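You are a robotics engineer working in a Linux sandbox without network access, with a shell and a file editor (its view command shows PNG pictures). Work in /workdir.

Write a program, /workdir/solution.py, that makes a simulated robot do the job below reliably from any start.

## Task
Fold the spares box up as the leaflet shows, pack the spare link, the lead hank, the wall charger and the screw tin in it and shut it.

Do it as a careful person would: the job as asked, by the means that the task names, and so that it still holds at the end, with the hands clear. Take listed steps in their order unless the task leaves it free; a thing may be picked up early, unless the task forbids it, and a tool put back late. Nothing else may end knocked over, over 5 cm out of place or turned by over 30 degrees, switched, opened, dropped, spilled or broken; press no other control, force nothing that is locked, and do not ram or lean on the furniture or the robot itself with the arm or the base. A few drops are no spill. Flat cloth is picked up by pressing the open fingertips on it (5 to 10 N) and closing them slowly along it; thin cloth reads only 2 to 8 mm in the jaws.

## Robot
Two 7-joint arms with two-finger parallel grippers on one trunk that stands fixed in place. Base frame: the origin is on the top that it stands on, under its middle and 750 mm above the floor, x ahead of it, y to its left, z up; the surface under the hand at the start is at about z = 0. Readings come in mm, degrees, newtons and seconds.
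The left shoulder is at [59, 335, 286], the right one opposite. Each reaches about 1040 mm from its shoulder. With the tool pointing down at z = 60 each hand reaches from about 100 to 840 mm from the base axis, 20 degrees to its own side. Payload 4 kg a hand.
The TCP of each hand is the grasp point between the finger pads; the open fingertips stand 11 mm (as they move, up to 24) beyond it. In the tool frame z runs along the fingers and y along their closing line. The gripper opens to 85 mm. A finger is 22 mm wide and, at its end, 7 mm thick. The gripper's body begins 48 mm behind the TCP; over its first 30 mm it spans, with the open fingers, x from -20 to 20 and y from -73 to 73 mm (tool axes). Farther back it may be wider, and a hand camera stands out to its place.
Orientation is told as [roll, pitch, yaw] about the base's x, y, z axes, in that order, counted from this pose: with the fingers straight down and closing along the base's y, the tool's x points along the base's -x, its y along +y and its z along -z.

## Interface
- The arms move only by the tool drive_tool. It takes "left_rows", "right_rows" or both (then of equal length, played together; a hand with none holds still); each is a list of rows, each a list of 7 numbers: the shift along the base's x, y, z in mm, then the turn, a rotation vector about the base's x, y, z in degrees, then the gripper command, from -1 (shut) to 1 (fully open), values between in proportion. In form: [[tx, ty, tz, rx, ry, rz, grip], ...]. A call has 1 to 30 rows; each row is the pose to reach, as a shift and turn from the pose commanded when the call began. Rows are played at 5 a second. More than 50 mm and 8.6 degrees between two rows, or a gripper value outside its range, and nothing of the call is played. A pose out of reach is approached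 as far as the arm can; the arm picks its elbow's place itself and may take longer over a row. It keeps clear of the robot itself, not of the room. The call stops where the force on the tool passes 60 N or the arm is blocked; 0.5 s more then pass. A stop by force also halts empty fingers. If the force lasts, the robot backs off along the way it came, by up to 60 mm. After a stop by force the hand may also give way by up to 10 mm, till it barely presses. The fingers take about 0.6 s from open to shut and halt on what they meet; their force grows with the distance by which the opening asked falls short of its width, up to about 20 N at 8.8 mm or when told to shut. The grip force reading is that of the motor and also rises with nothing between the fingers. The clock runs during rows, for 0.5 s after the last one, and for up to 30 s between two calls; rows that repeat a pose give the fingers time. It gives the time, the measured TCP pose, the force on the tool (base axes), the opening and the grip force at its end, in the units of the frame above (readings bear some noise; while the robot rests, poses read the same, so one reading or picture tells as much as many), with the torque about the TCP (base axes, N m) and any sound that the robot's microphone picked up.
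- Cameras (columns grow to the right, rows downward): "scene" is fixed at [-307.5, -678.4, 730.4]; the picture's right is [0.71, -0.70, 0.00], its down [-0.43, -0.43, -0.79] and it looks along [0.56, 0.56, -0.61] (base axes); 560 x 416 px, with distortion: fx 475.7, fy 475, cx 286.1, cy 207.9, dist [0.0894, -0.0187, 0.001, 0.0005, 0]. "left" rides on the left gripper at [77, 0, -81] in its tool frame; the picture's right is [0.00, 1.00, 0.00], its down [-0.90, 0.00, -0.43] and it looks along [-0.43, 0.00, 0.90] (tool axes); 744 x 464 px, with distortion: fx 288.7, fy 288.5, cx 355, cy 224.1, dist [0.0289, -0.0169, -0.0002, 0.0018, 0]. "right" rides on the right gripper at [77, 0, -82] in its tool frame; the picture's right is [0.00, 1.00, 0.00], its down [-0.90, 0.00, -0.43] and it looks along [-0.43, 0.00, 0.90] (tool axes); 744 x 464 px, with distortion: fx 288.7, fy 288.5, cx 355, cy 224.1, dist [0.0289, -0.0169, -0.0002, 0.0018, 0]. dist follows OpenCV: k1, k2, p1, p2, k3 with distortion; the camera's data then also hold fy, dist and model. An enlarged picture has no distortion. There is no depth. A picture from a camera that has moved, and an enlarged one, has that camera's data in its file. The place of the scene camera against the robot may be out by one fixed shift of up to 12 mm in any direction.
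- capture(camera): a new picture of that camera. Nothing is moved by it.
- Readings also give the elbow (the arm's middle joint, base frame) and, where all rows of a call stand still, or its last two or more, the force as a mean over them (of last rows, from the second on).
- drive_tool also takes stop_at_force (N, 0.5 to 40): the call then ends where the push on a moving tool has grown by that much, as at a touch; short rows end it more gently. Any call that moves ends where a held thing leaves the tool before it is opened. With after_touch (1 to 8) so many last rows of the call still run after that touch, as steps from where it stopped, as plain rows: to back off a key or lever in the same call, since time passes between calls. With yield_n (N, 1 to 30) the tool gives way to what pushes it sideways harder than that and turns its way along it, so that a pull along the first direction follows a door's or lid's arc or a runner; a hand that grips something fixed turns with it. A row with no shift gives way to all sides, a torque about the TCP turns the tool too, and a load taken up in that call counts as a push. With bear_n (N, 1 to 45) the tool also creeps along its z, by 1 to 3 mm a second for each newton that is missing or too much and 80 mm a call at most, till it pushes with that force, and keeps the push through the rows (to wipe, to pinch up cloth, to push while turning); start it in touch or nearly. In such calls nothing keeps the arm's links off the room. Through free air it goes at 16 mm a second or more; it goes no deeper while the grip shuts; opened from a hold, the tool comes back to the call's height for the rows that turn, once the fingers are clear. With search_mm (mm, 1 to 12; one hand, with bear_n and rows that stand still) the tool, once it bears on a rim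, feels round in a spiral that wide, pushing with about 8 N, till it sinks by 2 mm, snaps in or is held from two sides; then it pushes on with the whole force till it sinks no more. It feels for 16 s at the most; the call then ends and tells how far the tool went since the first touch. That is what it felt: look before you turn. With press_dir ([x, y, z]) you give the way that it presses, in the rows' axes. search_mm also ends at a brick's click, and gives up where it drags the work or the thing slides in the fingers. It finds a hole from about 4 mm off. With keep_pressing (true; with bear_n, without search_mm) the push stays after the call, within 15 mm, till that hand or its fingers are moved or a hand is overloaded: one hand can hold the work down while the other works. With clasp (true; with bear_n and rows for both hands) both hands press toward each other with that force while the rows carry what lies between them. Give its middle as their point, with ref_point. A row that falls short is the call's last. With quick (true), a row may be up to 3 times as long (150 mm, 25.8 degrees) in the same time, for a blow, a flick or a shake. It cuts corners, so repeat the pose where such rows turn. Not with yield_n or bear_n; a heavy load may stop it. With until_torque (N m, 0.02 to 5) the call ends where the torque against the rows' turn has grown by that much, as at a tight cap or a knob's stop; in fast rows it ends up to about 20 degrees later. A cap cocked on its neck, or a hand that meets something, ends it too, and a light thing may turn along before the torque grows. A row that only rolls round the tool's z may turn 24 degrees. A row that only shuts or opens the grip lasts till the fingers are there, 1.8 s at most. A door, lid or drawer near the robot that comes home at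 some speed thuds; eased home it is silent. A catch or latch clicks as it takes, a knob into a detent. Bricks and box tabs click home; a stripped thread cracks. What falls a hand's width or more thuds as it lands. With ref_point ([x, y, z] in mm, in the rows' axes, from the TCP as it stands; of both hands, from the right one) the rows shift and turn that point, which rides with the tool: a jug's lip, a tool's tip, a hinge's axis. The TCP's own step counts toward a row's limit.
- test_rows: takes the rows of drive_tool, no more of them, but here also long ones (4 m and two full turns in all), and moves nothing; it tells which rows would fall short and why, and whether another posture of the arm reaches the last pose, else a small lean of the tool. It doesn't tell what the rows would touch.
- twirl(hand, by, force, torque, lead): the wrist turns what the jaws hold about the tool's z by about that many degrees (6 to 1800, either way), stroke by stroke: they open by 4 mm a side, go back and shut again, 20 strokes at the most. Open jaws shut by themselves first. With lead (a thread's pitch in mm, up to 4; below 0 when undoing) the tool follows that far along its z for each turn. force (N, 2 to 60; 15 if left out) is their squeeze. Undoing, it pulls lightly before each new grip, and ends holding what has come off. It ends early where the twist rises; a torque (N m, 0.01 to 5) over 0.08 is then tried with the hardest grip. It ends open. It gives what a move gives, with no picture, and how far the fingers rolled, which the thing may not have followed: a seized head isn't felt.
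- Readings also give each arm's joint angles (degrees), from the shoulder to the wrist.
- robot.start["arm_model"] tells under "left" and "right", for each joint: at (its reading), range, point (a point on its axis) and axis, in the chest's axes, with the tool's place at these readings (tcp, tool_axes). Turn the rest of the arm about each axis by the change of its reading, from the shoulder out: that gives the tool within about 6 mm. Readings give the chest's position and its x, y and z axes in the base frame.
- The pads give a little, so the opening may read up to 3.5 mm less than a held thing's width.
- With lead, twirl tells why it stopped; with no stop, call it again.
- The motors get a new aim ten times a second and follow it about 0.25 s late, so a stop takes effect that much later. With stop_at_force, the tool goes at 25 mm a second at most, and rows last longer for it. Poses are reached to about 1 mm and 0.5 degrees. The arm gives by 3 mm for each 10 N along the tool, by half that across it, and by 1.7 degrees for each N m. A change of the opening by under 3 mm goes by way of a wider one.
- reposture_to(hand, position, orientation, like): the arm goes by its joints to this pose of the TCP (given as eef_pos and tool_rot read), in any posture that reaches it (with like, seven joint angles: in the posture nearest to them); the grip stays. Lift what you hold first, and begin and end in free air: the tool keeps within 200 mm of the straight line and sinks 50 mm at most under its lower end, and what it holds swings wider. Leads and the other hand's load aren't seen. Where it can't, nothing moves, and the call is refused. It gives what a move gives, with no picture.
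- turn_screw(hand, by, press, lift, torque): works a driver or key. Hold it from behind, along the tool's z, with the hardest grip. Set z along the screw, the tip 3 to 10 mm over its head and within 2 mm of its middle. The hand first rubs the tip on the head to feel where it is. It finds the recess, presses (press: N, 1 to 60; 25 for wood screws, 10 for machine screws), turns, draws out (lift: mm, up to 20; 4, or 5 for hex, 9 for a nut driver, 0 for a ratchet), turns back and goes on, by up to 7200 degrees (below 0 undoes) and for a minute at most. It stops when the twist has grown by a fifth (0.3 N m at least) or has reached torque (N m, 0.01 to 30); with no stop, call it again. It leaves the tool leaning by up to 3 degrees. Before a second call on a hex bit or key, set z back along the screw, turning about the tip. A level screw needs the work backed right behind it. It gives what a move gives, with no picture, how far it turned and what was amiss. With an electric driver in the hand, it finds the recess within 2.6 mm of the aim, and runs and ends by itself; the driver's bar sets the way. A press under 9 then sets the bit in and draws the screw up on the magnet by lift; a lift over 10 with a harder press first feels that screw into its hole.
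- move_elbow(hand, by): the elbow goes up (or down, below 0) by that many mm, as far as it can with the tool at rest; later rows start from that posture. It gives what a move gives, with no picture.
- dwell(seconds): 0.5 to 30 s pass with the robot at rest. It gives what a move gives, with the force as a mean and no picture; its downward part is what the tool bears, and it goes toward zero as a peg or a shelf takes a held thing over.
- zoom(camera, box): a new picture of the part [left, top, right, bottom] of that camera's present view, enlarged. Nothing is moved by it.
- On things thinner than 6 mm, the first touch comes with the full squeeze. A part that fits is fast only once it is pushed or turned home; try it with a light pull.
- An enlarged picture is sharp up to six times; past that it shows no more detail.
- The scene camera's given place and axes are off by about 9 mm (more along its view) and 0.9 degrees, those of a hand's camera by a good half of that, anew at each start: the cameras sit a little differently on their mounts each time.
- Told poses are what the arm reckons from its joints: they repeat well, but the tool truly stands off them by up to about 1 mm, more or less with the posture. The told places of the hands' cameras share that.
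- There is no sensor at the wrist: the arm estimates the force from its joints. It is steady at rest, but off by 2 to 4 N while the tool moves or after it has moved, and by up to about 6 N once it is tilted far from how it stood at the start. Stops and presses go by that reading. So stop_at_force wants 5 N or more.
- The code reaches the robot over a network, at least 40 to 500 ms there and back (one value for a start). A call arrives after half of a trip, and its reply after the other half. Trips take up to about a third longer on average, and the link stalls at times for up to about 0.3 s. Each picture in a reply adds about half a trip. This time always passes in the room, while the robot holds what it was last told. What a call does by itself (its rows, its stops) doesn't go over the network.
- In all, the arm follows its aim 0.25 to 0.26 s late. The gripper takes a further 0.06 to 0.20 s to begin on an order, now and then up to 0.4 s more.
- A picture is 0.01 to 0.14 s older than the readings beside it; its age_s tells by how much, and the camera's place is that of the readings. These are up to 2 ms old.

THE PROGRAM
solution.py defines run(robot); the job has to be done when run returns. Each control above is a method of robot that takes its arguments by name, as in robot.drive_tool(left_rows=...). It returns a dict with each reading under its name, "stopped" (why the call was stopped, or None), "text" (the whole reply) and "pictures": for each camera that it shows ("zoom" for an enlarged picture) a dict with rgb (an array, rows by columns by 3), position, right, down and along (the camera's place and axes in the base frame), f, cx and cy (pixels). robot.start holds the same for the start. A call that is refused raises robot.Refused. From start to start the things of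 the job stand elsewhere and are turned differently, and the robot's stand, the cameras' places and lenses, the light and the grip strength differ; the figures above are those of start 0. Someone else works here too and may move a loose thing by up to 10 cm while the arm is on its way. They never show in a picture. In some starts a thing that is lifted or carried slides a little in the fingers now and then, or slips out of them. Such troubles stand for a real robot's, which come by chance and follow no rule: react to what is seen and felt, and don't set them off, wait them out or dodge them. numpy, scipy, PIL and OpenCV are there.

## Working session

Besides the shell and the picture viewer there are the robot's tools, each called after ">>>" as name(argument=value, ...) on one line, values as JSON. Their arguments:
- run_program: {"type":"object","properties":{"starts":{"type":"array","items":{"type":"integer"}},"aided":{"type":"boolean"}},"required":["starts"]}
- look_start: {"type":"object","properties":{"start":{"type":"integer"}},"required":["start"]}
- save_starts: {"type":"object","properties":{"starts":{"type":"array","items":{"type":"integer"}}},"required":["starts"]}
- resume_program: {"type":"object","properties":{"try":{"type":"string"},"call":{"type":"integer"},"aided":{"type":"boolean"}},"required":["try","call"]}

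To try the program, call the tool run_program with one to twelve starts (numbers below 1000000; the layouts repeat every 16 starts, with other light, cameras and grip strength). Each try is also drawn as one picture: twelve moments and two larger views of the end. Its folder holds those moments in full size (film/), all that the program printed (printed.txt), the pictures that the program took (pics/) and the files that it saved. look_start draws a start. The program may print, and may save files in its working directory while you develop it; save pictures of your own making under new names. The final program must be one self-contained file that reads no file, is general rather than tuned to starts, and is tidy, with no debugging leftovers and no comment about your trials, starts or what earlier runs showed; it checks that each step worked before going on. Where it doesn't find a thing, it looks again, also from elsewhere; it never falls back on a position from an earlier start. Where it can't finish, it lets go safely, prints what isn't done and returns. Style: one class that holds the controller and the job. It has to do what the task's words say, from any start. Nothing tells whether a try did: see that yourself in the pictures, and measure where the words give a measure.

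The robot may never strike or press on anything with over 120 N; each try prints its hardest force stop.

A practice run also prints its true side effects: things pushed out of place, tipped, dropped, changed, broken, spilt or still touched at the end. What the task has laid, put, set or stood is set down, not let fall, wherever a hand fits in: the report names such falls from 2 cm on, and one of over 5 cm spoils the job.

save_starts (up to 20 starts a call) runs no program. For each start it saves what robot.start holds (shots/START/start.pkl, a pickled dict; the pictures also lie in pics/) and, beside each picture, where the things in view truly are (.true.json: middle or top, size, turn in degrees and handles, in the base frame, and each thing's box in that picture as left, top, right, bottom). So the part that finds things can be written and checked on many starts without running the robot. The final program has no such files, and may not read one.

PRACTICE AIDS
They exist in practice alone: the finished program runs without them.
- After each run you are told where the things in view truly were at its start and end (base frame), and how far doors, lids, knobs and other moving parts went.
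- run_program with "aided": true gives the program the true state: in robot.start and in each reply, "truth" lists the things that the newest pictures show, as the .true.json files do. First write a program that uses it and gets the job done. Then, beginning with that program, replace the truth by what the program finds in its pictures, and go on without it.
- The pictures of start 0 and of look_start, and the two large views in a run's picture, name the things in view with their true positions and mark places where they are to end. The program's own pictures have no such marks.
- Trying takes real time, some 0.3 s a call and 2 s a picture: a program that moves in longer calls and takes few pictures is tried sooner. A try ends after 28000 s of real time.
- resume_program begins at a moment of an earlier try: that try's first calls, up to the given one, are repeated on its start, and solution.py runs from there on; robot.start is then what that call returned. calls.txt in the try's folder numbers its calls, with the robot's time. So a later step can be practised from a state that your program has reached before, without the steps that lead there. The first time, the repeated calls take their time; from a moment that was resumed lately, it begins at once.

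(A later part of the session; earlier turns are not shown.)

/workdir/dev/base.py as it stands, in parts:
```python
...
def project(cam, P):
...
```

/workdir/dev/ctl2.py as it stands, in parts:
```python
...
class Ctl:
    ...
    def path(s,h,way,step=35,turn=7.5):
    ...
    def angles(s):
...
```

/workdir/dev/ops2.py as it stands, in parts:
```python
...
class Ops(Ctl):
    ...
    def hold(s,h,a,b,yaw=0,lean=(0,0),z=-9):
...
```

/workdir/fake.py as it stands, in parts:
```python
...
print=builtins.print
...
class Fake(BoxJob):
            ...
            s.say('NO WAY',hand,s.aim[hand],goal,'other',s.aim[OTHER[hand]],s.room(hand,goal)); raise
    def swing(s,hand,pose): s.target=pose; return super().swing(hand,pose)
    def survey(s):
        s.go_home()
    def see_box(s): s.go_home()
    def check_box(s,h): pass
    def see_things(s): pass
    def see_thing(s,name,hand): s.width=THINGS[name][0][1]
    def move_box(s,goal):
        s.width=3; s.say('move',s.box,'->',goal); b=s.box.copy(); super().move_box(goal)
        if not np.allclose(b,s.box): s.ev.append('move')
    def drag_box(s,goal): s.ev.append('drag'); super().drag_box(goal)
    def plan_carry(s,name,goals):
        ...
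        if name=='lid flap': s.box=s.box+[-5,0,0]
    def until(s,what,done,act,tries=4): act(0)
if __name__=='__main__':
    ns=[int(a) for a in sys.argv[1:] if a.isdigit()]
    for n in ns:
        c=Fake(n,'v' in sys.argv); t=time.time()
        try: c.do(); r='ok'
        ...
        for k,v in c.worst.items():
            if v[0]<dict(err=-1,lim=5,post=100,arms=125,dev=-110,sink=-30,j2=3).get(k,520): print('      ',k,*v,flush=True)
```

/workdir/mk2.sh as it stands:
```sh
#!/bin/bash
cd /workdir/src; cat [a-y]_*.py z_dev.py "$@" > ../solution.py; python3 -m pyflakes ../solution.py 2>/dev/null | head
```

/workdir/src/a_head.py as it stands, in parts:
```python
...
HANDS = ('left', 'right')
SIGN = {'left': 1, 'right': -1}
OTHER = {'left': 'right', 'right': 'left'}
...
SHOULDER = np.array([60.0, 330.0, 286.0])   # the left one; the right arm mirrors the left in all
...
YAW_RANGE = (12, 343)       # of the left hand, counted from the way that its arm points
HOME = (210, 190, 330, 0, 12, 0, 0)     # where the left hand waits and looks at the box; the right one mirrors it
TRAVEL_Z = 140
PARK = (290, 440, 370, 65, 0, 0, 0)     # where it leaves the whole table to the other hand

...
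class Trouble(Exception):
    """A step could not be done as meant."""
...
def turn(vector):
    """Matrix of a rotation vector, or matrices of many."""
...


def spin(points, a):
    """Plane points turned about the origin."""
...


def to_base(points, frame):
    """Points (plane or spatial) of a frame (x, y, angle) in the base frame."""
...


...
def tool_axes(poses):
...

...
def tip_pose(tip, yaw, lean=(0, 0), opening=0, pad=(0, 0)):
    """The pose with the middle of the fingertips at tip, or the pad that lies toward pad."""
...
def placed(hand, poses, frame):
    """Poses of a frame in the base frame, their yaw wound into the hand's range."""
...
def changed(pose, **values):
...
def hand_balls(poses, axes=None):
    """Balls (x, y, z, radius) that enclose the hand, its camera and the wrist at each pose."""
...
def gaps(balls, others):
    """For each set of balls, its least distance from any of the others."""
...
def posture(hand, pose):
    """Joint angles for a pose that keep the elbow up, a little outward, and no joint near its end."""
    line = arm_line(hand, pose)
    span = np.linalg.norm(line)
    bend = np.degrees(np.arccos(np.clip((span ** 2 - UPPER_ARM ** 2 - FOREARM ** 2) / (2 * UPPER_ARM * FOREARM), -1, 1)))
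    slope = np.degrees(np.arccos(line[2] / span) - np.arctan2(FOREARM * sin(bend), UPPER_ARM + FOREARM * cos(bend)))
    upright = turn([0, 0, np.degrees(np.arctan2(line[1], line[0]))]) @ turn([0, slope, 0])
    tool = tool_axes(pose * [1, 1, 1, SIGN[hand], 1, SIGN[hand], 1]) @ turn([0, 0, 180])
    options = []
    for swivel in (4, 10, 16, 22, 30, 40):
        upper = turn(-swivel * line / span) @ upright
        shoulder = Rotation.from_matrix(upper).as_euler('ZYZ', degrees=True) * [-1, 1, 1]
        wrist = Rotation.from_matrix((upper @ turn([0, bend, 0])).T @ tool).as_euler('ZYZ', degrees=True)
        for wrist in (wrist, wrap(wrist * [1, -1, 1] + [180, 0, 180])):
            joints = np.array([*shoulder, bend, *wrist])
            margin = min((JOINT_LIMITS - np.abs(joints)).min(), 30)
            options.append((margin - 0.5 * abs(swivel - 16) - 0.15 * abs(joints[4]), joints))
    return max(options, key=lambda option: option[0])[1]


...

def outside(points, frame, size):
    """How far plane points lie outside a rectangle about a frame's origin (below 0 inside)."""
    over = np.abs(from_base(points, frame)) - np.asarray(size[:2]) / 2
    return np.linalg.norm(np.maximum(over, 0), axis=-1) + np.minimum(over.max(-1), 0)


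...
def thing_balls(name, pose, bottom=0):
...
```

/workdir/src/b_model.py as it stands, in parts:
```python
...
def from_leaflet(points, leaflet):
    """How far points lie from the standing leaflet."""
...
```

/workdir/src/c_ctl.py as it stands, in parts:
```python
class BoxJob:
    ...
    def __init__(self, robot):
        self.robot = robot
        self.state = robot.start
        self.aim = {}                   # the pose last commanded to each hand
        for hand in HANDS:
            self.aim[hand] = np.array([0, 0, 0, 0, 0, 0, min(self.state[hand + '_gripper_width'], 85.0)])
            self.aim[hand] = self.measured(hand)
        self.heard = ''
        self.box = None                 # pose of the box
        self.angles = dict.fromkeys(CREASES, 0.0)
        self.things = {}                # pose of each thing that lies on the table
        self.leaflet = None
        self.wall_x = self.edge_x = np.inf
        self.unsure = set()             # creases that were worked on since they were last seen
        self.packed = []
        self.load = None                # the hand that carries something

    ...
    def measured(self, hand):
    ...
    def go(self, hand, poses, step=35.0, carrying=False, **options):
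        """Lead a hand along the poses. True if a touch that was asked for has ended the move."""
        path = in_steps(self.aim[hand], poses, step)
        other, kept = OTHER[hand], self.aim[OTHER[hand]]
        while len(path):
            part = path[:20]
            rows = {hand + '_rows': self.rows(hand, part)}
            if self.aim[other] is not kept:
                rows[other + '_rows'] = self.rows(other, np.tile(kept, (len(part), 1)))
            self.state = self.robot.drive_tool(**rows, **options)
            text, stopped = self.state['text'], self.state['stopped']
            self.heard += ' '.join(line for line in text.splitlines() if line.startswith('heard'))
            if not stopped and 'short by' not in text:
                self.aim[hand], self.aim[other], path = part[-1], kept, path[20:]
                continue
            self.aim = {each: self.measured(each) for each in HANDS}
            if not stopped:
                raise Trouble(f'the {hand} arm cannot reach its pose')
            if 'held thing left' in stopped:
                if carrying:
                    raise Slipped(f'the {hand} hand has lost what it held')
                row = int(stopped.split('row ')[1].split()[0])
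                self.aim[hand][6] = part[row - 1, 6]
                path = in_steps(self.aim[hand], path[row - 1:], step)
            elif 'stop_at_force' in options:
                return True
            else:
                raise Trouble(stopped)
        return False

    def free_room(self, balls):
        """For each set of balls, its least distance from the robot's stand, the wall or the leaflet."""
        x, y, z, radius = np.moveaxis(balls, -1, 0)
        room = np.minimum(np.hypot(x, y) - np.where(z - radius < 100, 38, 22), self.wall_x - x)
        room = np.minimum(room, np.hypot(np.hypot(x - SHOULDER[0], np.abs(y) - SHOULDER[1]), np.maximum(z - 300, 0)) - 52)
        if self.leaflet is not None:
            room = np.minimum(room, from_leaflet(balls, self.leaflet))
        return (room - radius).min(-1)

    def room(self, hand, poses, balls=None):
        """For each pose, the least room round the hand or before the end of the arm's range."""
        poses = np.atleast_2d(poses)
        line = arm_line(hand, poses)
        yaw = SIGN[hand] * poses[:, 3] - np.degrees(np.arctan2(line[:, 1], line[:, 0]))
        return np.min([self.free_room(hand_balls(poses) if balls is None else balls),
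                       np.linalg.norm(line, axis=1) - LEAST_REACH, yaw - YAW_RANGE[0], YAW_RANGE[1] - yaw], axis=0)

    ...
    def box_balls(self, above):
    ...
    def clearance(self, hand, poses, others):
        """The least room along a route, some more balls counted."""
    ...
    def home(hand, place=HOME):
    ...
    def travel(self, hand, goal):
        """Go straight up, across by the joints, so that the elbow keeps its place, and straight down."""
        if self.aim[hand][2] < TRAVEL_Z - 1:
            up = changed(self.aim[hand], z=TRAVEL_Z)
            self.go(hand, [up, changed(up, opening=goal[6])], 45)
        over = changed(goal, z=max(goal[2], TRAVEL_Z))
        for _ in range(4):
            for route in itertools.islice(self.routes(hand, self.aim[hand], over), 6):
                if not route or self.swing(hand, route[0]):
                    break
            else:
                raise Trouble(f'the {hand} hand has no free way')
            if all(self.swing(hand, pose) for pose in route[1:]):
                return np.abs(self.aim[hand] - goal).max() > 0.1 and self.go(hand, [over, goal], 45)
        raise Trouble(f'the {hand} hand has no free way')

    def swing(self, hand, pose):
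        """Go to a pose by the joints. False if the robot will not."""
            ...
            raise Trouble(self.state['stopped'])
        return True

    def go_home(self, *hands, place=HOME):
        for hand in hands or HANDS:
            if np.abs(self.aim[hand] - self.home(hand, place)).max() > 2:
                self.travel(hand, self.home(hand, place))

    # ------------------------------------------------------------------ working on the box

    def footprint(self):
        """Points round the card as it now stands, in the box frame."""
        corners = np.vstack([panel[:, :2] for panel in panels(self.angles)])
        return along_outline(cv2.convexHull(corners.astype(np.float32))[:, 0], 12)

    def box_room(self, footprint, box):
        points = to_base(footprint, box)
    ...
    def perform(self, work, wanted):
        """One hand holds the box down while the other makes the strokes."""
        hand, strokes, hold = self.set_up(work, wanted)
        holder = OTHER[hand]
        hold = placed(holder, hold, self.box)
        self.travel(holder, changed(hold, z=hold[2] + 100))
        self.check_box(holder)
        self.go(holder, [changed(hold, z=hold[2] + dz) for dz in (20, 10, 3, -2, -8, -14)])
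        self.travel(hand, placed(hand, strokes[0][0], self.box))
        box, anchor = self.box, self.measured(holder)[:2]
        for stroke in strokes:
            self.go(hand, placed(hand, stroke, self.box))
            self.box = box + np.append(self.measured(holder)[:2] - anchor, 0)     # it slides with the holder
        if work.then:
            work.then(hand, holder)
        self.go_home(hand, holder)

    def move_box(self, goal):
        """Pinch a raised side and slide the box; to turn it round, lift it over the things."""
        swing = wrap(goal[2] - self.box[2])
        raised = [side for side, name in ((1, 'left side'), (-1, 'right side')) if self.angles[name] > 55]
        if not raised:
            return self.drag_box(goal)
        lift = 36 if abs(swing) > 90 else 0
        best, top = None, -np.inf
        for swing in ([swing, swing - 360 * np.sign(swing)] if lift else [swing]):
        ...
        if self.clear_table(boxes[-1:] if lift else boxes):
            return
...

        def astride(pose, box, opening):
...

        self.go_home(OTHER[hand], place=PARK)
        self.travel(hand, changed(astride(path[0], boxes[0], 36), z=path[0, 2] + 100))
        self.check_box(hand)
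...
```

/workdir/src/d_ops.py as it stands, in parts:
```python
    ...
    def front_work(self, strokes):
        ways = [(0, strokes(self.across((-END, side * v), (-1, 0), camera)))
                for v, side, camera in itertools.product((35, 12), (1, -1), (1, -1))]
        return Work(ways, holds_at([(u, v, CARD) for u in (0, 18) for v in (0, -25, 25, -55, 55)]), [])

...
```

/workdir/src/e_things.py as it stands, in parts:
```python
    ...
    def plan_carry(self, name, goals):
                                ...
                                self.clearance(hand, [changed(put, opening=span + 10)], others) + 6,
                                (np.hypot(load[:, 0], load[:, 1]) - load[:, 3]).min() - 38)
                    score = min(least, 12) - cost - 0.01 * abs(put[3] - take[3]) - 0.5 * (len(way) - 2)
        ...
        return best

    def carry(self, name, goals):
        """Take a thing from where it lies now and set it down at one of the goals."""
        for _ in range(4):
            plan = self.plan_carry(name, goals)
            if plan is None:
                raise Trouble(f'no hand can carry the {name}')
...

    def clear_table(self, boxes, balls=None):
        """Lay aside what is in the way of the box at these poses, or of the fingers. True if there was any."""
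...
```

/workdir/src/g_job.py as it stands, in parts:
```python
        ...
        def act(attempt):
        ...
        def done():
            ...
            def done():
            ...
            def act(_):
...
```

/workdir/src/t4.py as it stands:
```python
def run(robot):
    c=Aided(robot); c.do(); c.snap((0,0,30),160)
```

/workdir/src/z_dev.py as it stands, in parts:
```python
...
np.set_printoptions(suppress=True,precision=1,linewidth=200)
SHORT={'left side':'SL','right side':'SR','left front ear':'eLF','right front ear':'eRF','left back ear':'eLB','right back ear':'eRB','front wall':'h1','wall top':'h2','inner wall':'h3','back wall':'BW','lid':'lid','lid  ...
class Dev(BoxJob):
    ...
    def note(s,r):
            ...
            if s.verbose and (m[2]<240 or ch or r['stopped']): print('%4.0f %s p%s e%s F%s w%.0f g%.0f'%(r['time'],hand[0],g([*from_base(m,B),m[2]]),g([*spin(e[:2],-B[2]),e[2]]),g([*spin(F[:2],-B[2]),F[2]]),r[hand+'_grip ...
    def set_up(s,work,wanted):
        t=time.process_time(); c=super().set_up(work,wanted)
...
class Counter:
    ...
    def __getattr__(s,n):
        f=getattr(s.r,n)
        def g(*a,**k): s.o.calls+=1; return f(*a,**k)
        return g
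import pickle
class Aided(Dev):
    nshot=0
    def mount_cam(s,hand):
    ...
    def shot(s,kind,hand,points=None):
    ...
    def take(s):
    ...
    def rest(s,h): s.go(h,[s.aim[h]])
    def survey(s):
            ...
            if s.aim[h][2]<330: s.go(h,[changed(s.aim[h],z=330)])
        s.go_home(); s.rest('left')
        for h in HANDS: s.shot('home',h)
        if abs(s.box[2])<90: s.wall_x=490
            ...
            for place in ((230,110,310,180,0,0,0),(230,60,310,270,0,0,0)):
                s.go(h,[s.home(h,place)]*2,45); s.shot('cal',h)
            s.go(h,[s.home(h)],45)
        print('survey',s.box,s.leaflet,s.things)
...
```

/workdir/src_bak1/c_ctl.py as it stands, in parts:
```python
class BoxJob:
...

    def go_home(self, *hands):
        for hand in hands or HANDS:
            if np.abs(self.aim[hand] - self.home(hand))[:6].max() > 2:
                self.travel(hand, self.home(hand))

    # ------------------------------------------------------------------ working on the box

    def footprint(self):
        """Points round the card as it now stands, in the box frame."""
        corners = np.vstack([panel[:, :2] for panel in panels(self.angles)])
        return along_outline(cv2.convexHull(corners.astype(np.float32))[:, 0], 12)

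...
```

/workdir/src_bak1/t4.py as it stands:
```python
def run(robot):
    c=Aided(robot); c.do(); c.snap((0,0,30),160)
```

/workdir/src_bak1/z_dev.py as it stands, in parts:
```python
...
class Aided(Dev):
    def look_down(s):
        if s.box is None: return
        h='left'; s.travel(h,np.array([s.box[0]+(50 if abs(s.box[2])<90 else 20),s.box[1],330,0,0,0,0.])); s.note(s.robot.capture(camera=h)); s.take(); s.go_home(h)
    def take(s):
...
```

View /tmp/o.png

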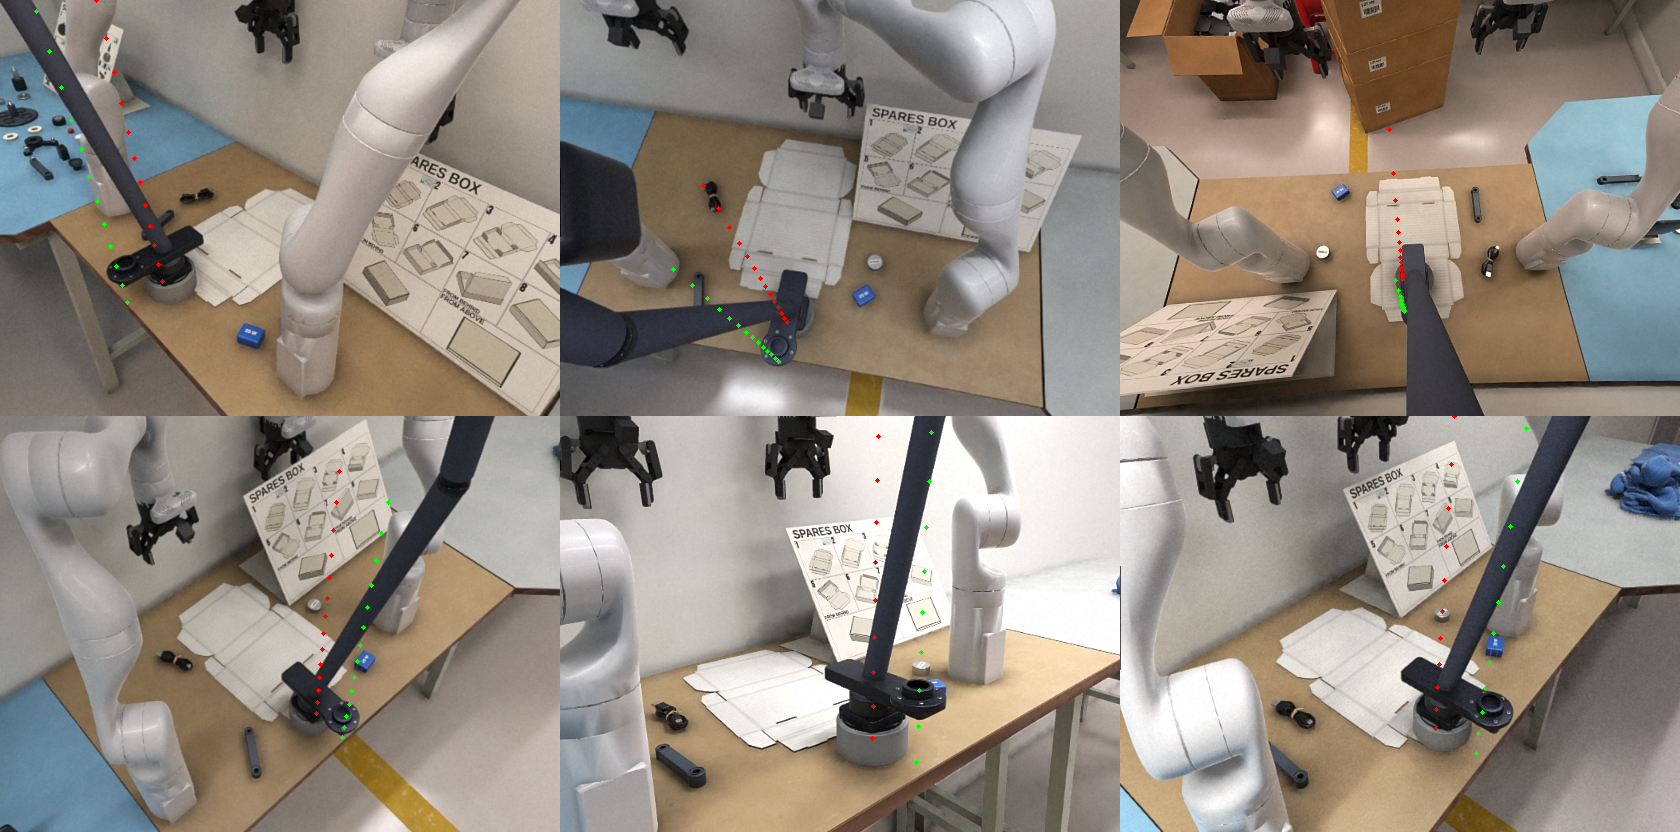

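```bash
cd /workdir; cat > dev/shots.py <<'E'
import pickle,glob,cv2,numpy as np
def load(f):
    d=pickle.load(open(f,'rb')); d['pic']['rgb']=cv2.imdecode(d['pic']['rgb'],1); d['file']=f
    for k in ('position','right','down','along'): d['pic'][k]=np.array(d['pic'][k],float)
    return d
def sheet(ims,cols,out='/tmp/o.png',scale=1):
    ims=[cv2.resize(i,(int(744*scale),int(464*scale)),interpolation=cv2.INTER_AREA) for i in ims]
    while len(ims)%cols: ims.append(ims[0]*0)
    cv2.imwrite(out,np.vstack([np.hstack(ims[i:i+cols]) for i in range(0,len(ims),cols)])[...,::-1])
E
cat > /tmp/t.py <<'E'
import sys; sys.path.insert(0,'/workdir/dev')
from base import *; from shots import *
fs=[f'/workdir/runs/058_start0/shot_00{k}.pkl' for k in (0,1,3,4)]+[f'/workdir/runs/058_start2/shot_00{k}.pkl' for k in (0,1)]
ims=[]
for f in fs:
    d=load(f); im=d['pic']['rgb'].copy()
    for p in project(d['pic'],[[x,y,105] for x in (0,30,60) for y in (-20,20)]): cv2.circle(im,tuple(int(v) for v in p),2,(255,0,0),-1)
    ims.append(im)
sheet(ims,2)
E
python3 /tmp/t.py
```

```text
(no output)
```

View /tmp/o.png

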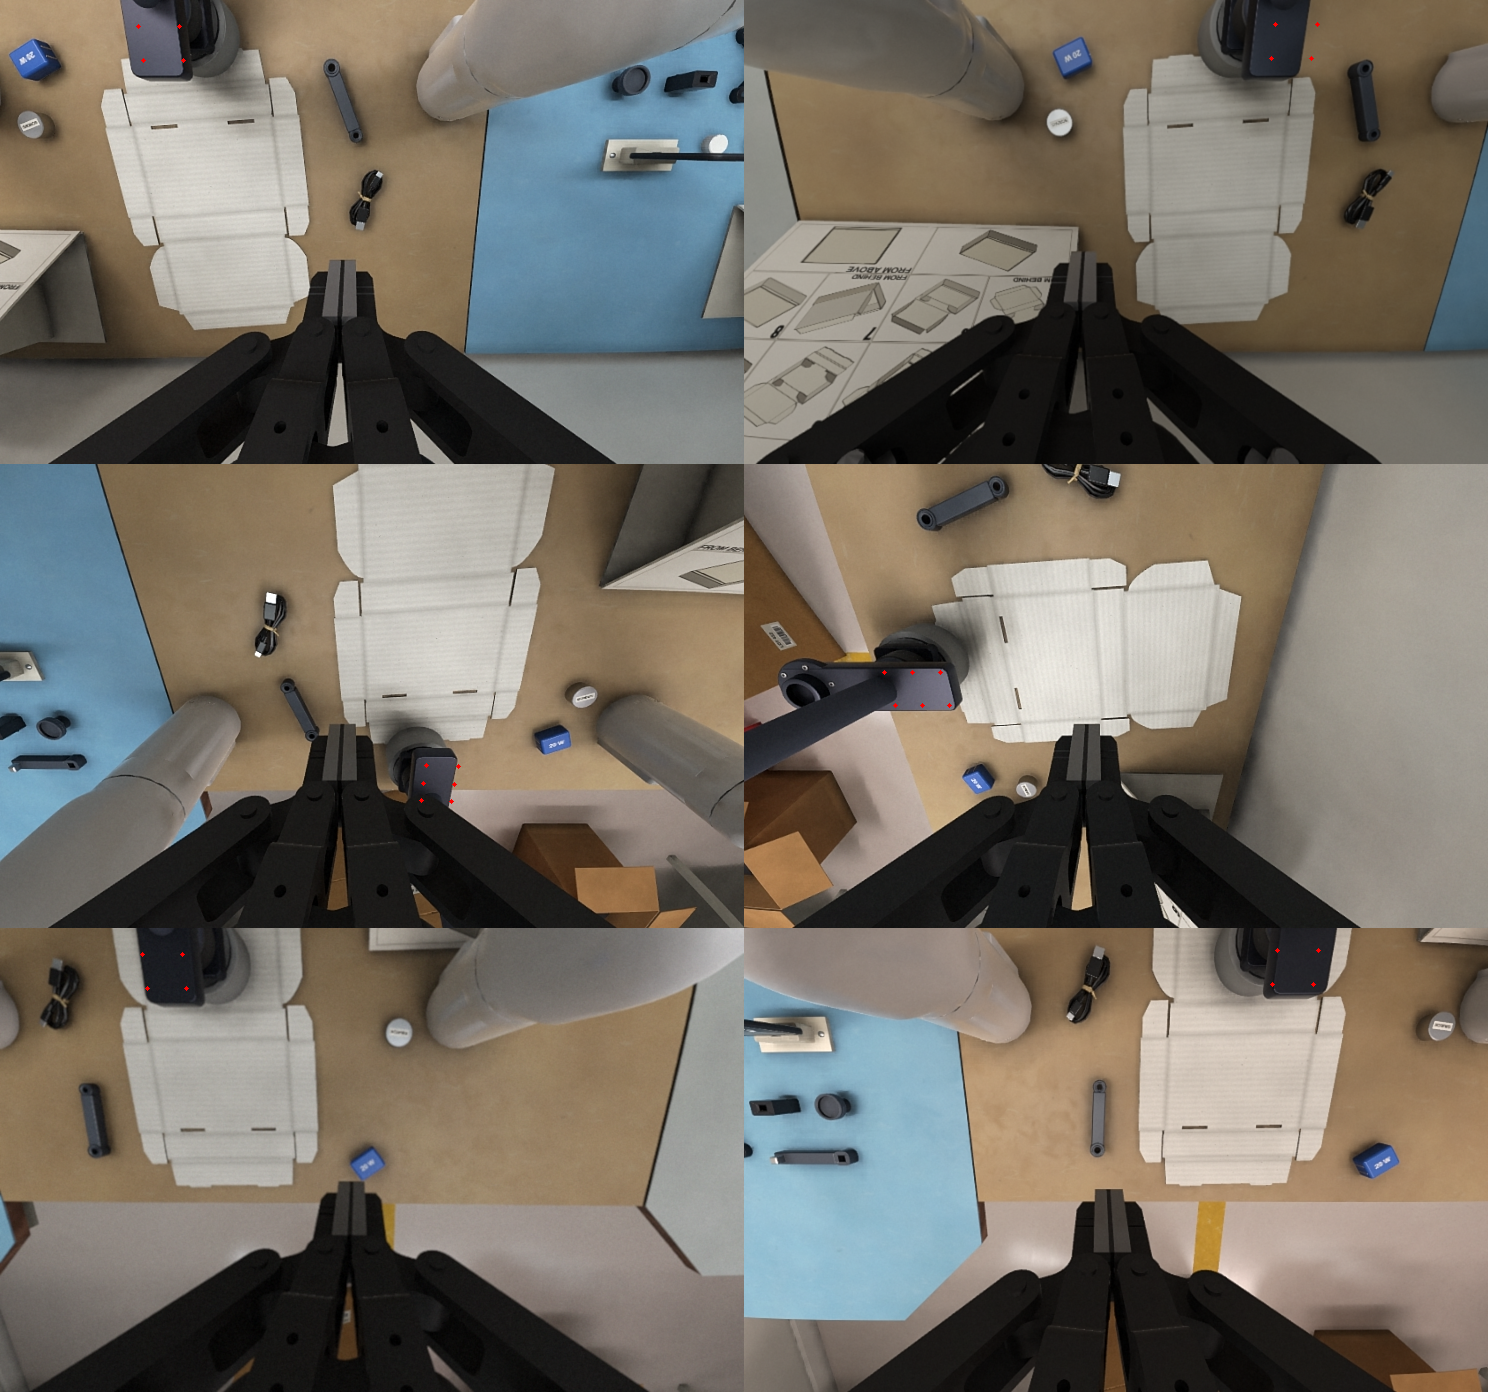

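```bash
cd /workdir; python3 - <<'E'
p='src/a_head.py'; s=open(p).read()
a=s.index("    upright = turn("); b=s.index("        wrist = Rotation.from_matrix((upper")
s=s[:a]+'''    heading = np.degrees(np.arctan2(line[1], line[0]))
    tool = tool_axes(pose * [1, 1, 1, SIGN[hand], 1, SIGN[hand], 1]) @ turn([0, 0, 180])
    options = []
    for swivel in np.array([4, 10, 16, 22, 30, 40]) * np.clip(slope / 25 - 0.3, 0, 1):
        upper = turn(-swivel * line / span) @ turn([0, 0, heading]) @ turn([0, slope, 0])
        shoulder = Rotation.from_matrix(upper).as_euler('ZYZ', degrees=True) * [-1, 1, 1] if swivel else (-heading, slope, 0)
'''+s[b:]
a=s.index("PARK = ("); b=s.index("\n",a)
s=s[:a]+"PARKS = (HOME, (300, 300, 350, 30, 0, 0, 0), (300, 400, 400, 55, 0, 0, 0))   # farther out of the other's way"+s[b:]
s=s.replace('''def outside(points''','''def from_stand(points):
    """How far points lie from the robot's stand: its foot, bracket and leaning pole, and the arms' bases."""
    x, y, z = np.moveaxis(points[..., :3], -1, 0)
    return np.min([np.hypot(np.maximum(np.hypot(x, y) - 40, 0), np.maximum(z - 90, 0)),
                   np.linalg.norm(np.maximum([np.abs(x + 10) - 86, np.abs(y) - 25, np.abs(z - 96) - 12], 0), axis=0),
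                   np.hypot(x + np.maximum(z - 105, 0) / 6, y) - 20,
                   np.hypot(np.hypot(x - SHOULDER[0], np.abs(y) - SHOULDER[1]), np.maximum(z - 300, 0)) - 52], axis=0)


def outside(points''')
open(p,'w').write(s)
p='src/c_ctl.py'; s=open(p).read()
a=s.index("        x, y, z, radius = np.moveaxis(balls, -1, 0)"); b=s.index("    def room(self")
s=s[:a]+'''        room = np.minimum(from_stand(balls), self.wall_x - balls[..., 0])
        if self.leaflet is not None:
            room = np.minimum(room, from_leaflet(balls, self.leaflet))
        return (room - balls[..., 3]).min(-1)

'''+s[b:]
a=s.index("    def go_home"); b=s.index("    # ------------------------------------------------------------------ working on the box")
s=s[:a]+'''    def go_home(self, *hands):
        for hand in hands or HANDS:
            self.travel(hand, self.home(hand))

    def make_way(self, hand, path):
        """Take the other hand out of the way of this one's path."""
        balls = hand_balls([*path, *[changed(pose, z=TRAVEL_Z) for pose in path]])
        places = [self.home(OTHER[hand], place) for place in PARKS]
        self.travel(OTHER[hand], max(places, key=lambda place: min(gaps(hand_balls(place), balls).min(), 40)))

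'''+s[b:]
s=s.replace("        self.go_home(OTHER[hand], place=PARK)\n","        self.make_way(hand, path)\n")
s=s.replace('''        if self.aim[hand][2] < TRAVEL_Z - 1:''','''        if np.abs(self.aim[hand] - goal).max() < 2:
            return
        if self.aim[hand][2] < TRAVEL_Z - 1:''')
open(p,'w').write(s)
p='src/e_things.py'; s=open(p).read()
s=s.replace("self.go_home(OTHER[hand], place=PARK)","self.make_way(hand, path)")
s=s.replace("(np.hypot(load[:, 0], load[:, 1]) - load[:, 3]).min() - 38)","self.free_room(load))")
open(p,'w').write(s)
E
./mk2.sh t4.py; export OMP_NUM_THREADS=1; (python3 fake.py 0 1 2 > /tmp/a.txt &  python3 fake.py 12 5 13 > /tmp/b.txt; wait); cat /tmp/a.txt /tmp/b.txt
```

```text
0 ok calls 280 rows 1008 cpu 24 [175.  38.   0.] ['drag', 'move', 'link', 'move', 'move', 'link', 'hank', 'charger', 'tin', 'move'] settles 78
       dev -225 wall charger left [300. 400. 400.  55.   0.   0.   0.] [  32. -209.  140.  114.    6.   16.   50.] [-16.  -9.   0.  97.   0.  91. 142.] [ 72.  35. -27.  99.  17.  34. -39.]
       arms 121 left front ear left [149.  75.  45.   0.   9.  -6.  36.] [ 55.  32. -12. 130.   1.  28. 113.]
       post 91 spare link right [ 91.  97. 140. -98.  -5.   1.  60.] [ 72.  30. -25. 103.  22.  52. -26.]
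       elbow z 474 spare link right [275. 285.  27.   0.   0.   0.   0.] [ 64.  64. -17.  55.  17.  64. 101.]
       j2 -7  left [210. 190. 330.   0.  12.   0.   0.] [ 33.  -7.   0. 110.  -6.  87. 148.]
1 ok calls 284 rows 988 cpu 22 [185.  75.   8.] ['move', 'move', 'move', 'link', 'hank', 'charger', 'tin', 'move'] settles 88
       arms 114 left front ear left [148. 120.  43.  -8.  13. -11.  36.] [ 47.  34. -17. 132.   6.  32. 120.]
       post 66 wall charger left [  65. -144.  140.  130.   -6.    8.   50.] [ 76.  31. -25. 103.  29.  45. -68.]
       elbow z 501 lead hank right [254. 259.  29.  26.   0.   0.   0.] [ 64.  60. -18.  65.  18.  59. 123.]
       j2 -7  left [210. 190. 330.   0.  12.   0.   0.] [ 33.  -7.   0. 110.  -6.  87. 148.]
2 ok calls 264 rows 1017 cpu 20 [175.  38.   0.] ['drag', 'move', 'move', 'link', 'hank', 'charger', 'tin', 'move'] settles 75
       dev -143 screw tin right [ 300. -300.  350.  -30.    0.   -0.    0.] [  94.  241.  140. -216.   16.  -12.   51.] [  7. -10.   0. 107.   0.  82. 143.] [  63.   42.  -24.   85.   -3.   47. -114.]
       arms 121 left back ear right [149. -19.  45.   0.   9.   6.  36.] [ 49.  38. -27. 120.  16.  35.  94.]
       lim 2 inner wall left [297.  63.  38. 270. -14.   0.  60.] [  69.   33.   14.  132.   26.    9. -173.]
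       j2 -7  left [210. 190. 330.   0.  12.   0.   0.] [ 33.  -7.   0. 110.  -6.  87. 148.]
12 TROUBLE no hand can carry the wall charger calls 235 rows 863 cpu 21 [155.  28.   0.] ['hank', 'move', 'move', 'move', 'link', 'hank', 'charger'] settles 69
       arms 121 left front ear left [149.  75.  45.   0.   9.  -6.  36.] [ 55.  32. -12. 130.   1.  28. 113.]
       post 91 inner wall right [ 91.  97. 140. -98.  -5.   1.  60.] [ 72.  30. -25. 103.  22.  52. -26.]
       elbow z 499 lead hank right [300. 240.  28.   0.   0.   0.  44.] [ 58.  60. -21.  65.  21.  59. 100.]
       j2 -7  left [210. 190. 330.   0.  12.   0.   0.] [ 33.  -7.   0. 110.  -6.  87. 148.]
5 ok calls 288 rows 1026 cpu 22 [175.  38.   0.] ['hank', 'move', 'move', 'move', 'link', 'hank', 'charger', 'tin', 'move'] settles 82
       arms 121 left front ear left [149.  75.  45.   0.   9.  -6.  36.] [ 55.  32. -12. 130.   1.  28. 113.]
       post 55 wall charger left [   7. -182.  140.  101.   -7.   -1.   50.] [ 86.  41. -24.  83.  24.  64. -38.]
       j2 -7  left [210. 190. 330.   0.  12.   0.   0.] [ 33.  -7.   0. 110.  -6.  87. 148.]
13 ok calls 298 rows 1047 cpu 23 [175.  38.   0.] ['link', 'hank', 'move', 'move', 'move', 'link', 'hank', 'charger', 'tin', 'move'] settles 84
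       arms 114 wall charger left [  -2. -189.  120.   71.   -3.   -9.   50.] [ 87.  48. -21.  73.  18.  72.  -1.]
       post 69 wall charger left [  -2. -189.  140.   71.   -3.   -9.   50.] [ 87.  47. -22.  72.  17.  75.  -1.]
       elbow z 512 spare link right [200. 255.  27.   0.   0.   0.   0.] [ 67.  58. -20.  70.  20.  56.  90.]
       j2 -7  left [210. 190. 330.   0.  12.   0.   0.] [ 33.  -7.   0. 110.  -6.  87. 148.]
```

```bash
cd /workdir; export OMP_NUM_THREADS=1; python3 fake.py 0 v | cut -c1-230; cat >> /tmp/t2.py <<'E'
E
cat > /tmp/t.py <<'E'
import sys; sys.path.insert(0,'/workdir')
from fake import *
c=Fake(12); c.box=np.array([155.,28,0])
c.angles.update({k:89 for k in c.angles if 'lid' not in k and 'back wall' not in k})
c.things['spare link']=np.array([190,3,90.]); c.things['lead hank']=np.array([156.5,81,0.])
name='wall charger'; start=c.things[name]; span=34
others=[thing_balls(o,p) for o,p in c.things.items() if o!=name]; near=others+[c.box_balls(0)]; tall=c.box_balls(46)
for hand in HANDS:
  for a in (0,180):
    for lean in [(26,0),(-26,0),(32,0),(-32,0)]:
        grip=tip_pose([0,0,8.5],a,spin(lean,a),span); take=placed(hand,grip,start)
        r=c.clearance(hand,[changed(take,opening=span+16,z=z) for z in (take[2],140)],near)
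        if r>-25:
          for flip in (0,180):
            put=placed(hand,grip,np.array([142,-24,90+flip]))
            print(hand,a,lean,take,round(r),put,c.room(hand,put),c.free_room(hand_balls(put)),gaps(hand_balls(changed(put,opening=44)),np.vstack(others)))
E
python3 /tmp/t.py
```

```text
    == left side
    move [169.   -7.9   3.8] -> [222.  28.   0.]
    cast left [ 45.  112.1  30.4   0.    0.    4.8  60. ] [-20.  -50.   27.1   0.    0.    0.    0. ] 0.7s
    == right side
    cast right [  20.  -112.1   30.4    0.     0.    -4.8   60. ] [23.3 56.6 26.  45.   8.  16.   0. ] 0.7s
    == right back ear
    cast right [  88.5 -121.4   32.     0.     0.    -3.    36. ] [-25.   45.   27.1   0.    0.    0.    0. ] 1.6s
    == right front ear
    cast right [ -85.  -117.9   28.8    0.     9.     6.    36. ] [25.  48.4 26.9  0.   0.   8.   0. ] 1.3s
    == left back ear
    cast left [ 88.5 121.4  32.    0.    0.    3.   36. ] [-25.  -45.   27.1   0.    0.    0.    0. ] 1.5s
    == left front ear
    cast left [-85.  117.9  28.8   0.    9.   -6.   36. ] [ 25.  -48.4  26.9   0.    0.   -8.    0. ] 1.3s
    == inner wall
    move [222.  28.   0.] -> [212.  68.  -8.]
    carry spare link [ 83. 185.  21.] 12 ('right', array([ 83. , 185. ,  28.3,  21. ,   0. ,   0. ,  19. ]), array([275. , 285. ,  27.3,   0. ,   0. ,   0. ,  19. ])) 0.8s
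    move [222.  28.   0.] -> [212.  68.  -8.]
    cast right [-124.    12.    30.4  270.    -4.8    0.    60. ] [ 24.6  31.6  25.3 180.   16.   16.    0. ] 5.8s
    == front wall
    cast left [-92.3 -12.   41.4  90.   -4.8   0.   60. ] [ 24.6 -31.6  25.3 270.   16.  -16.    0. ] 2.7s
    == left lid wing
    cast left [160.   97.7  30.4   0.    0.    4.8  60. ] [165.  -53.4  26.9 315.    0.   -8.    0. ] 0.2s
    == right lid wing
    cast right [176.  -97.7  30.4   0.    0.   -4.8  60. ] [185.   53.4  26.9  45.    0.    8.    0. ] 0.2s
    == lid flap
    move [225.9  66.1  -8. ] -> [160.  28.   0.]
    cast left [234.9  30.   30.4 -90.    4.8   0.   60. ] [156.7 -53.3  26.7   0.   -8.   -8.    0. ] 1.1s
    carry spare link [275. 285.   0.] 1 ('left', array([279.2, 285. ,  28.9, 180. ,  10. ,  -0. ,  19. ]), array([190. ,  -1.2,  30.9,  90. ,  -0. , -10. ,  19. ])) 0.3s
    carry lead hank [213. 215. -23.] 1 ('right', array([213. , 215. ,  28.9, -23. ,   0. ,   0. ,  33. ]), array([156.5,  81. ,  30.9,   0. ,   0. ,   0. ,  33. ])) 0.3s
    carry wall charger [  30. -215.  -66.] 1 ('left', array([  32.4, -208.7,   33.7,  114. ,    6.1,   15.8,   34. ]), array([146.8, -19.2,  35.7,  90. ,  12. ,  12. ,  34. ])) 0.1s
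    carry screw tin [ 130. -215.    0.] 1 ('left', array([ 130. , -211. ,   28.3,   90. ,    0. ,   10. ,   35. ]), array([142. ,  34. ,  30.3,  90. ,   0. ,  10. ,  35. ])) 1.4s
    == lid
    move [155.  28.   0.] -> [175.  38.   0.]
    cast left [211.8  40.   33.4  90.    4.8   0.   60. ] [-69.1 -83.4  64.8   0.   -6.   -8.    0. ] 0.2s
0 ok calls 280 rows 1008 cpu 23 [175.  38.   0.] ['drag', 'move', 'link', 'move', 'move', 'link', 'hank', 'charger', 'tin', 'move'] settles 78
       dev -225 wall charger left [300. 400. 400.  55.   0.   0.   0.] [  32. -209.  140.  114.    6.   16.   50.] [-16.  -9.   0.  97.   0.  91. 142.] [ 72.  35. -27.  99.  17.  34. -39.]
       arms 121 left front ear left [149.  75.  45.   0.   9.  -6.  36.] [ 55.  32. -12. 130.   1.  28. 113.]
       post 91 spare link right [ 91.  97. 140. -98.  -5.   1.  60.] [ 72.  30. -25. 103.  22.  52. -26.]
       elbow z 474 spare link right [275. 285.  27.   0.   0.   0.   0.] [ 64.  64. -17.  55.  17.  64. 101.]
       j2 -7  left [210. 190. 330.   0.  12.   0.   0.] [ 33.  -7.   0. 110.  -6.  87. 148.]
left 180 (26, 0) [  27.7 -224.8   29.4  115.   -11.    23.6   34. ] 3 [142.  -34.2  29.4 270.   -0.  -26.   34. ] [-7.7] [23.] [2.9]
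left 180 (26, 0) [  27.7 -224.8   29.4  115.   -11.    23.6   34. ] 3 [142.  -13.8  29.4  90.    0.   26.   34. ] [-23.3] [-5.] [2.9]
left 180 (32, 0) [  26.8 -222.8   28.2  115.   -13.5   29.    34. ] -3 [142.  -36.3  28.2 270.   -0.  -32.   34. ] [-8.2] [29.6] [2.9]
left 180 (32, 0) [  26.8 -222.8   28.2  115.   -13.5   29.    34. ] -3 [142.  -11.7  28.2  90.    0.   32.   34. ] [-52.3] [-5.] [2.9]
right 0 (-26, 0) [  27.7 -224.8   29.4  -65.   -11.    23.6   34. ] -2 [ 142.   -34.2   29.4 -270.    -0.   -26.    34. ] [-66.8] [23.] [2.9]
right 0 (-26, 0) [  27.7 -224.8   29.4  -65.   -11.    23.6   34. ] -2 [142.  -13.8  29.4 -90.    0.   26.   34. ] [-5.] [-5.] [2.9]
right 0 (-32, 0) [  26.8 -222.8   28.2  -65.   -13.5   29.    34. ] -3 [ 142.   -36.3   28.2 -270.    -0.   -32.    34. ] [-94.5] [29.6] [2.9]
right 0 (-32, 0) [  26.8 -222.8   28.2  -65.   -13.5   29.    34. ] -3 [142.  -11.7  28.2 -90.    0.   32.   34. ] [-5.] [-5.] [2.9]
right 180 (26, 0) [  27.7 -224.8   29.4 -245.   -11.    23.6   34. ] -13 [142.  -34.2  29.4 -90.   -0.  -26.   34. ] [-66.8] [23.] [2.9]
right 180 (26, 0) [  27.7 -224.8   29.4 -245.   -11.    23.6   34. ] -13 [ 142.   -13.8   29.4 -270.     0.    26.    34. ] [-6.7] [-5.] [2.9]
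right 180 (32, 0) [  26.8 -222.8   28.2 -245.   -13.5   29.    34. ] -14 [142.  -36.3  28.2 -90.   -0.  -32.   34. ] [-94.5] [29.6] [2.9]
right 180 (32, 0) [  26.8 -222.8   28.2 -245.   -13.5   29.    34. ] -14 [ 142.   -11.7   28.2 -270.     0.    32.    34. ] [-7.4] [-5.] [2.9]
```

```bash
cd /workdir; python3 - <<'E'
p='src/c_ctl.py'; s=open(p).read()
s=s.replace("""            self.aim = {each: self.measured(each) for each in HANDS}
            if not stopped:
                raise Trouble(f'the {hand} arm cannot reach its pose')
""","""            self.aim[hand] = self.measured(hand)
            if not stopped:
                raise Trouble(f'the {hand} arm cannot reach its pose')
            self.aim[other] = self.measured(other)
""")
s=s.replace("""        self.go(holder, [changed(hold, z=hold[2] + dz) for dz in (20, 10, 3, -2, -8, -14)])
""","""        self.press(holder, hold, 34)
""")
s=s.replace("""    def move_box(self""","""    def press(self, hand, pose, force):
        \"\"\"Come down on what lies under the fingertips at this pose and bear on it.\"\"\"
        self.go(hand, [changed(pose, z=pose[2] + dz) for dz in (20, 10, 3, -2, -7)])
        missing = force - self.state[hand + '_wrist_force'][2]
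        self.go(hand, [changed(pose, z=pose[2] - 7 - np.clip(missing / STIFFNESS, -3, 9))])

    def move_box(self""")
open(p,'w').write(s)
p='src/a_head.py'; s=open(p).read()
s=s.replace("TRAVEL_Z = 140\n","").replace("HOME = (","STIFFNESS = 3.0             # N for each mm that the hand is kept from going down\nTRAVEL_Z = 140\nHOME = (")
open(p,'w').write(s)
p='src/d_ops.py'; s=open(p).read()
s=s.replace("itertools.product((35, 12), (1, -1), (1, -1))]","itertools.product((35, 12, 55), (1, -1), (1, -1))]")
open(p,'w').write(s)
p='src/e_things.py'; s=open(p).read()
a=s.index("    def clear_table")
s=s[:a]+'''    def free_spots(self, name, boxes):
        """Places on the table for a thing, nearest first, that leave room for the box at these poses."""
        card = np.vstack([to_base(self.footprint(), box) for box in (*boxes, self.box)])
        taken = np.vstack([np.column_stack([card, np.full((len(card), 2), (10, 0))]),
                           *[thing_balls(*item) for item in self.things.items()]])
        spots = []
        for spot in itertools.product(range(150, int(min(self.edge_x, self.wall_x)) - 70, 25), range(-300, 301, 15), (0, 90), [0]):
            body = thing_balls(name, spot)
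            if gaps(body, taken) > 35 and np.abs(body[:, 1] - boxes[-1][1]).min() > 200 and self.box_room(body[:, :2], np.zeros(3)) > 60:
                spots.append(spot)
        return sorted(spots, key=lambda spot: np.linalg.norm(self.things[name][:2] - spot[:2]))[:16]

    def clear_table(self, boxes, balls=None):
        """Lay aside what is in the way of the box at these poses, or of the fingers. True if there was any."""
        card = np.vstack([to_base(self.footprint(), box) for box in boxes])
        zone = np.column_stack([card, np.full((len(card), 2), (10, 0))])
        for name, pose in self.things.items():
            body = thing_balls(name, pose)
            if name not in self.packed and (gaps(body, zone) < 3 or (balls is not None and gaps(body, balls) < 0)):
                self.carry(name, self.free_spots(name, boxes))
                return True
        return False
'''
s=s.replace("plan = self.plan_carry(name, goals)\n","plan = self.plan_carry(name, goals) or self.plan_carry(name, self.free_spots(name, [self.box]))\n")
s=s.replace('''"""Take a thing from where it lies now and set it down at one of the goals."""''','''"""Take a thing and set it down at one of the goals, or else where it can be taken anew."""''')
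open(p,'w').write(s)
p='fake.py'; s=open(p).read()
s=s.replace("def until(s,what,done,act,tries=4): act(0)","def until(s,what,done,act,tries=4):\n        for k in range(3):\n            act(0)\n            if done(): return\n        raise Trouble(what)")
s=s.replace("j2=3","j2=-15").replace("post=100,arms=125","post=50,arms=112").replace(".get(k,520)",".get(k,450)").replace("dev=-110","dev=-180")
open(p,'w').write(s)
E
./mk2.sh t4.py; export OMP_NUM_THREADS=1; (python3 fake.py 0 1 2 3 4 6 7 8 > /tmp/a.txt &  python3 fake.py 12 5 13 9 10 11 14 15 > /tmp/b.txt; wait); cat /tmp/a.txt /tmp/b.txt
```

```text
0 ok calls 298 rows 1009 cpu 26 [175.  38.   0.] ['drag', 'move', 'link', 'move', 'move', 'link', 'hank', 'charger', 'tin', 'move'] settles 84
1 ok calls 298 rows 989 cpu 24 [185.  75.   8.] ['move', 'move', 'move', 'link', 'hank', 'charger', 'tin', 'move'] settles 90
2 ok calls 281 rows 1018 cpu 22 [175.  38.   0.] ['drag', 'move', 'move', 'link', 'hank', 'charger', 'tin', 'move'] settles 80
       lim 2 inner wall left [297.  63.  38. 270. -14.   0.  60.] [  69.   33.   14.  132.   26.    9. -173.]
3 ok calls 299 rows 1046 cpu 23 [175.  38.   0.] ['charger', 'move', 'move', 'link', 'hank', 'charger', 'tin', 'move'] settles 86
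       lim 2 inner wall left [297.  63.  38. 270. -14.   0.  60.] [  69.   33.   14.  132.   26.    9. -173.]
4 ok calls 290 rows 981 cpu 23 [175.  38.   0.] ['move', 'move', 'move', 'link', 'hank', 'charger', 'tin', 'move'] settles 82
6 ok calls 315 rows 1064 cpu 28 [175.  38.   0.] ['hank', 'move', 'link', 'move', 'move', 'link', 'hank', 'charger', 'tin', 'move'] settles 88
       elbow z 443 spare link right [375. 270.  27.   0.   0.   0.  30.] [ 55.  69. -23.  45.  22.  70. 108.]
7 ok calls 303 rows 1013 cpu 27 [175.  38.   0.] ['move', 'hank', 'move', 'move', 'link', 'hank', 'charger', 'tin', 'move'] settles 86
8 ok calls 297 rows 987 cpu 24 [175.  38.   0.] ['move', 'move', 'move', 'link', 'hank', 'charger', 'tin', 'move'] settles 89
12 ok calls 316 rows 1045 cpu 26 [175.  38.   0.] ['hank', 'move', 'move', 'move', 'link', 'hank', 'charger', 'charger', 'charger', 'tin', 'move'] settles 90
       err -11 wall charger left [ 150. -170.   52.   90.    0.   26.    0.] [ 80.  36.   6. 120.  70. -10. -58.]
       post 28 wall charger left [  28. -225.   29.  115.  -11.   24.    0.] [  93.   46.  -13.  107.   78.   24. -108.]
5 ok calls 302 rows 1027 cpu 25 [175.  38.   0.] ['hank', 'move', 'move', 'move', 'link', 'hank', 'charger', 'tin', 'move'] settles 84
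13 ok calls 313 rows 1048 cpu 26 [175.  38.   0.] ['link', 'hank', 'move', 'move', 'move', 'link', 'hank', 'charger', 'tin', 'move'] settles 87
9 ok calls 313 rows 1069 cpu 25 [175.  38.   0.] ['hank', 'move', 'move', 'move', 'link', 'hank', 'charger', 'tin', 'tin', 'move'] settles 85
10 TROUBLE the right hand has no free way calls 280 rows 995 cpu 28 [127.  28.   0.] ['drag', 'move', 'tin', 'move', 'link', 'hank', 'hank', 'hank', 'charger', 'tin'] settles 79
       lim 2 inner wall left [297.  63.  38. 270. -14.   0.  60.] [  69.   33.   14.  132.   26.    9. -173.]
       post 20 lead hank left [  17. -250.   29.  178.  -26.    1.    0.] [  99.   60.  -18.   70.   44.   67. -130.]
       elbow z 391 lead hank left [ 153. -137.   77.    0.   26.    0.    0.] [ 29.  76. -82.  89.  51.  72.  70.]
11 ok calls 304 rows 1036 cpu 27 [175.  38.   0.] ['move', 'link', 'move', 'move', 'link', 'hank', 'charger', 'tin', 'move'] settles 86
14 ok calls 297 rows 1031 cpu 24 [175.  38.   0.] ['charger', 'move', 'move', 'link', 'hank', 'charger', 'tin', 'move'] settles 84
       lim 2 inner wall left [297.  63.  38. 270. -14.   0.  60.] [  69.   33.   14.  132.   26.    9. -173.]
15 ok calls 304 rows 1062 cpu 27 [175.  38.   0.] ['move', 'link', 'move', 'move', 'link', 'hank', 'charger', 'tin', 'move'] settles 85
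```

```bash
cd /workdir; python3 - <<'E'
p='src/z_dev.py'; s=open(p).read()
s=s.replace("s.go(h,[s.home(h,place)]*2,45); s.shot('cal',h)","s.travel(h,s.home(h,place)); s.shot('cal',h)").replace("s.go(h,[s.home(h)],45)","s.go_home(h)")
s=s.replace("s.go_home(); s.rest('left')","s.go_home()").replace("            s.rest('left')\n","")
s=s.replace("    def set_up(s,work,wanted):","""    def swing(s,hand,pose):
        t=s.state['time']; a=s.aim[hand]
        try: ok=super().swing(hand,pose)
        except Trouble: print(s.state['text']); raise
        s.note(s.state)
        print('%4.0f %s swing'%(s.state['time'],hand[0]),ok,a[:4],'->',pose[:6],'dt %.1f'%(s.state['time']-t),'e',(s.measured(hand)-pose)[:6],'dq',(s.state[hand+'_joint angles']-posture(hand,pose)).round())
        return ok
    def back_off(s):
        print(s.state['text']); super().back_off()
    def set_up(s,work,wanted):""")
s=s.replace("""        def g(*a,**k): s.o.calls+=1; return f(*a,**k)
""","""        def g(*a,**k):
            s.o.calls+=1
            try: return f(*a,**k)
            except s.Refused as e: print('REFUSED',n,e); raise
""")
open(p,'w').write(s)
E
./mk2.sh t4.py
```

```text
(no output)
```

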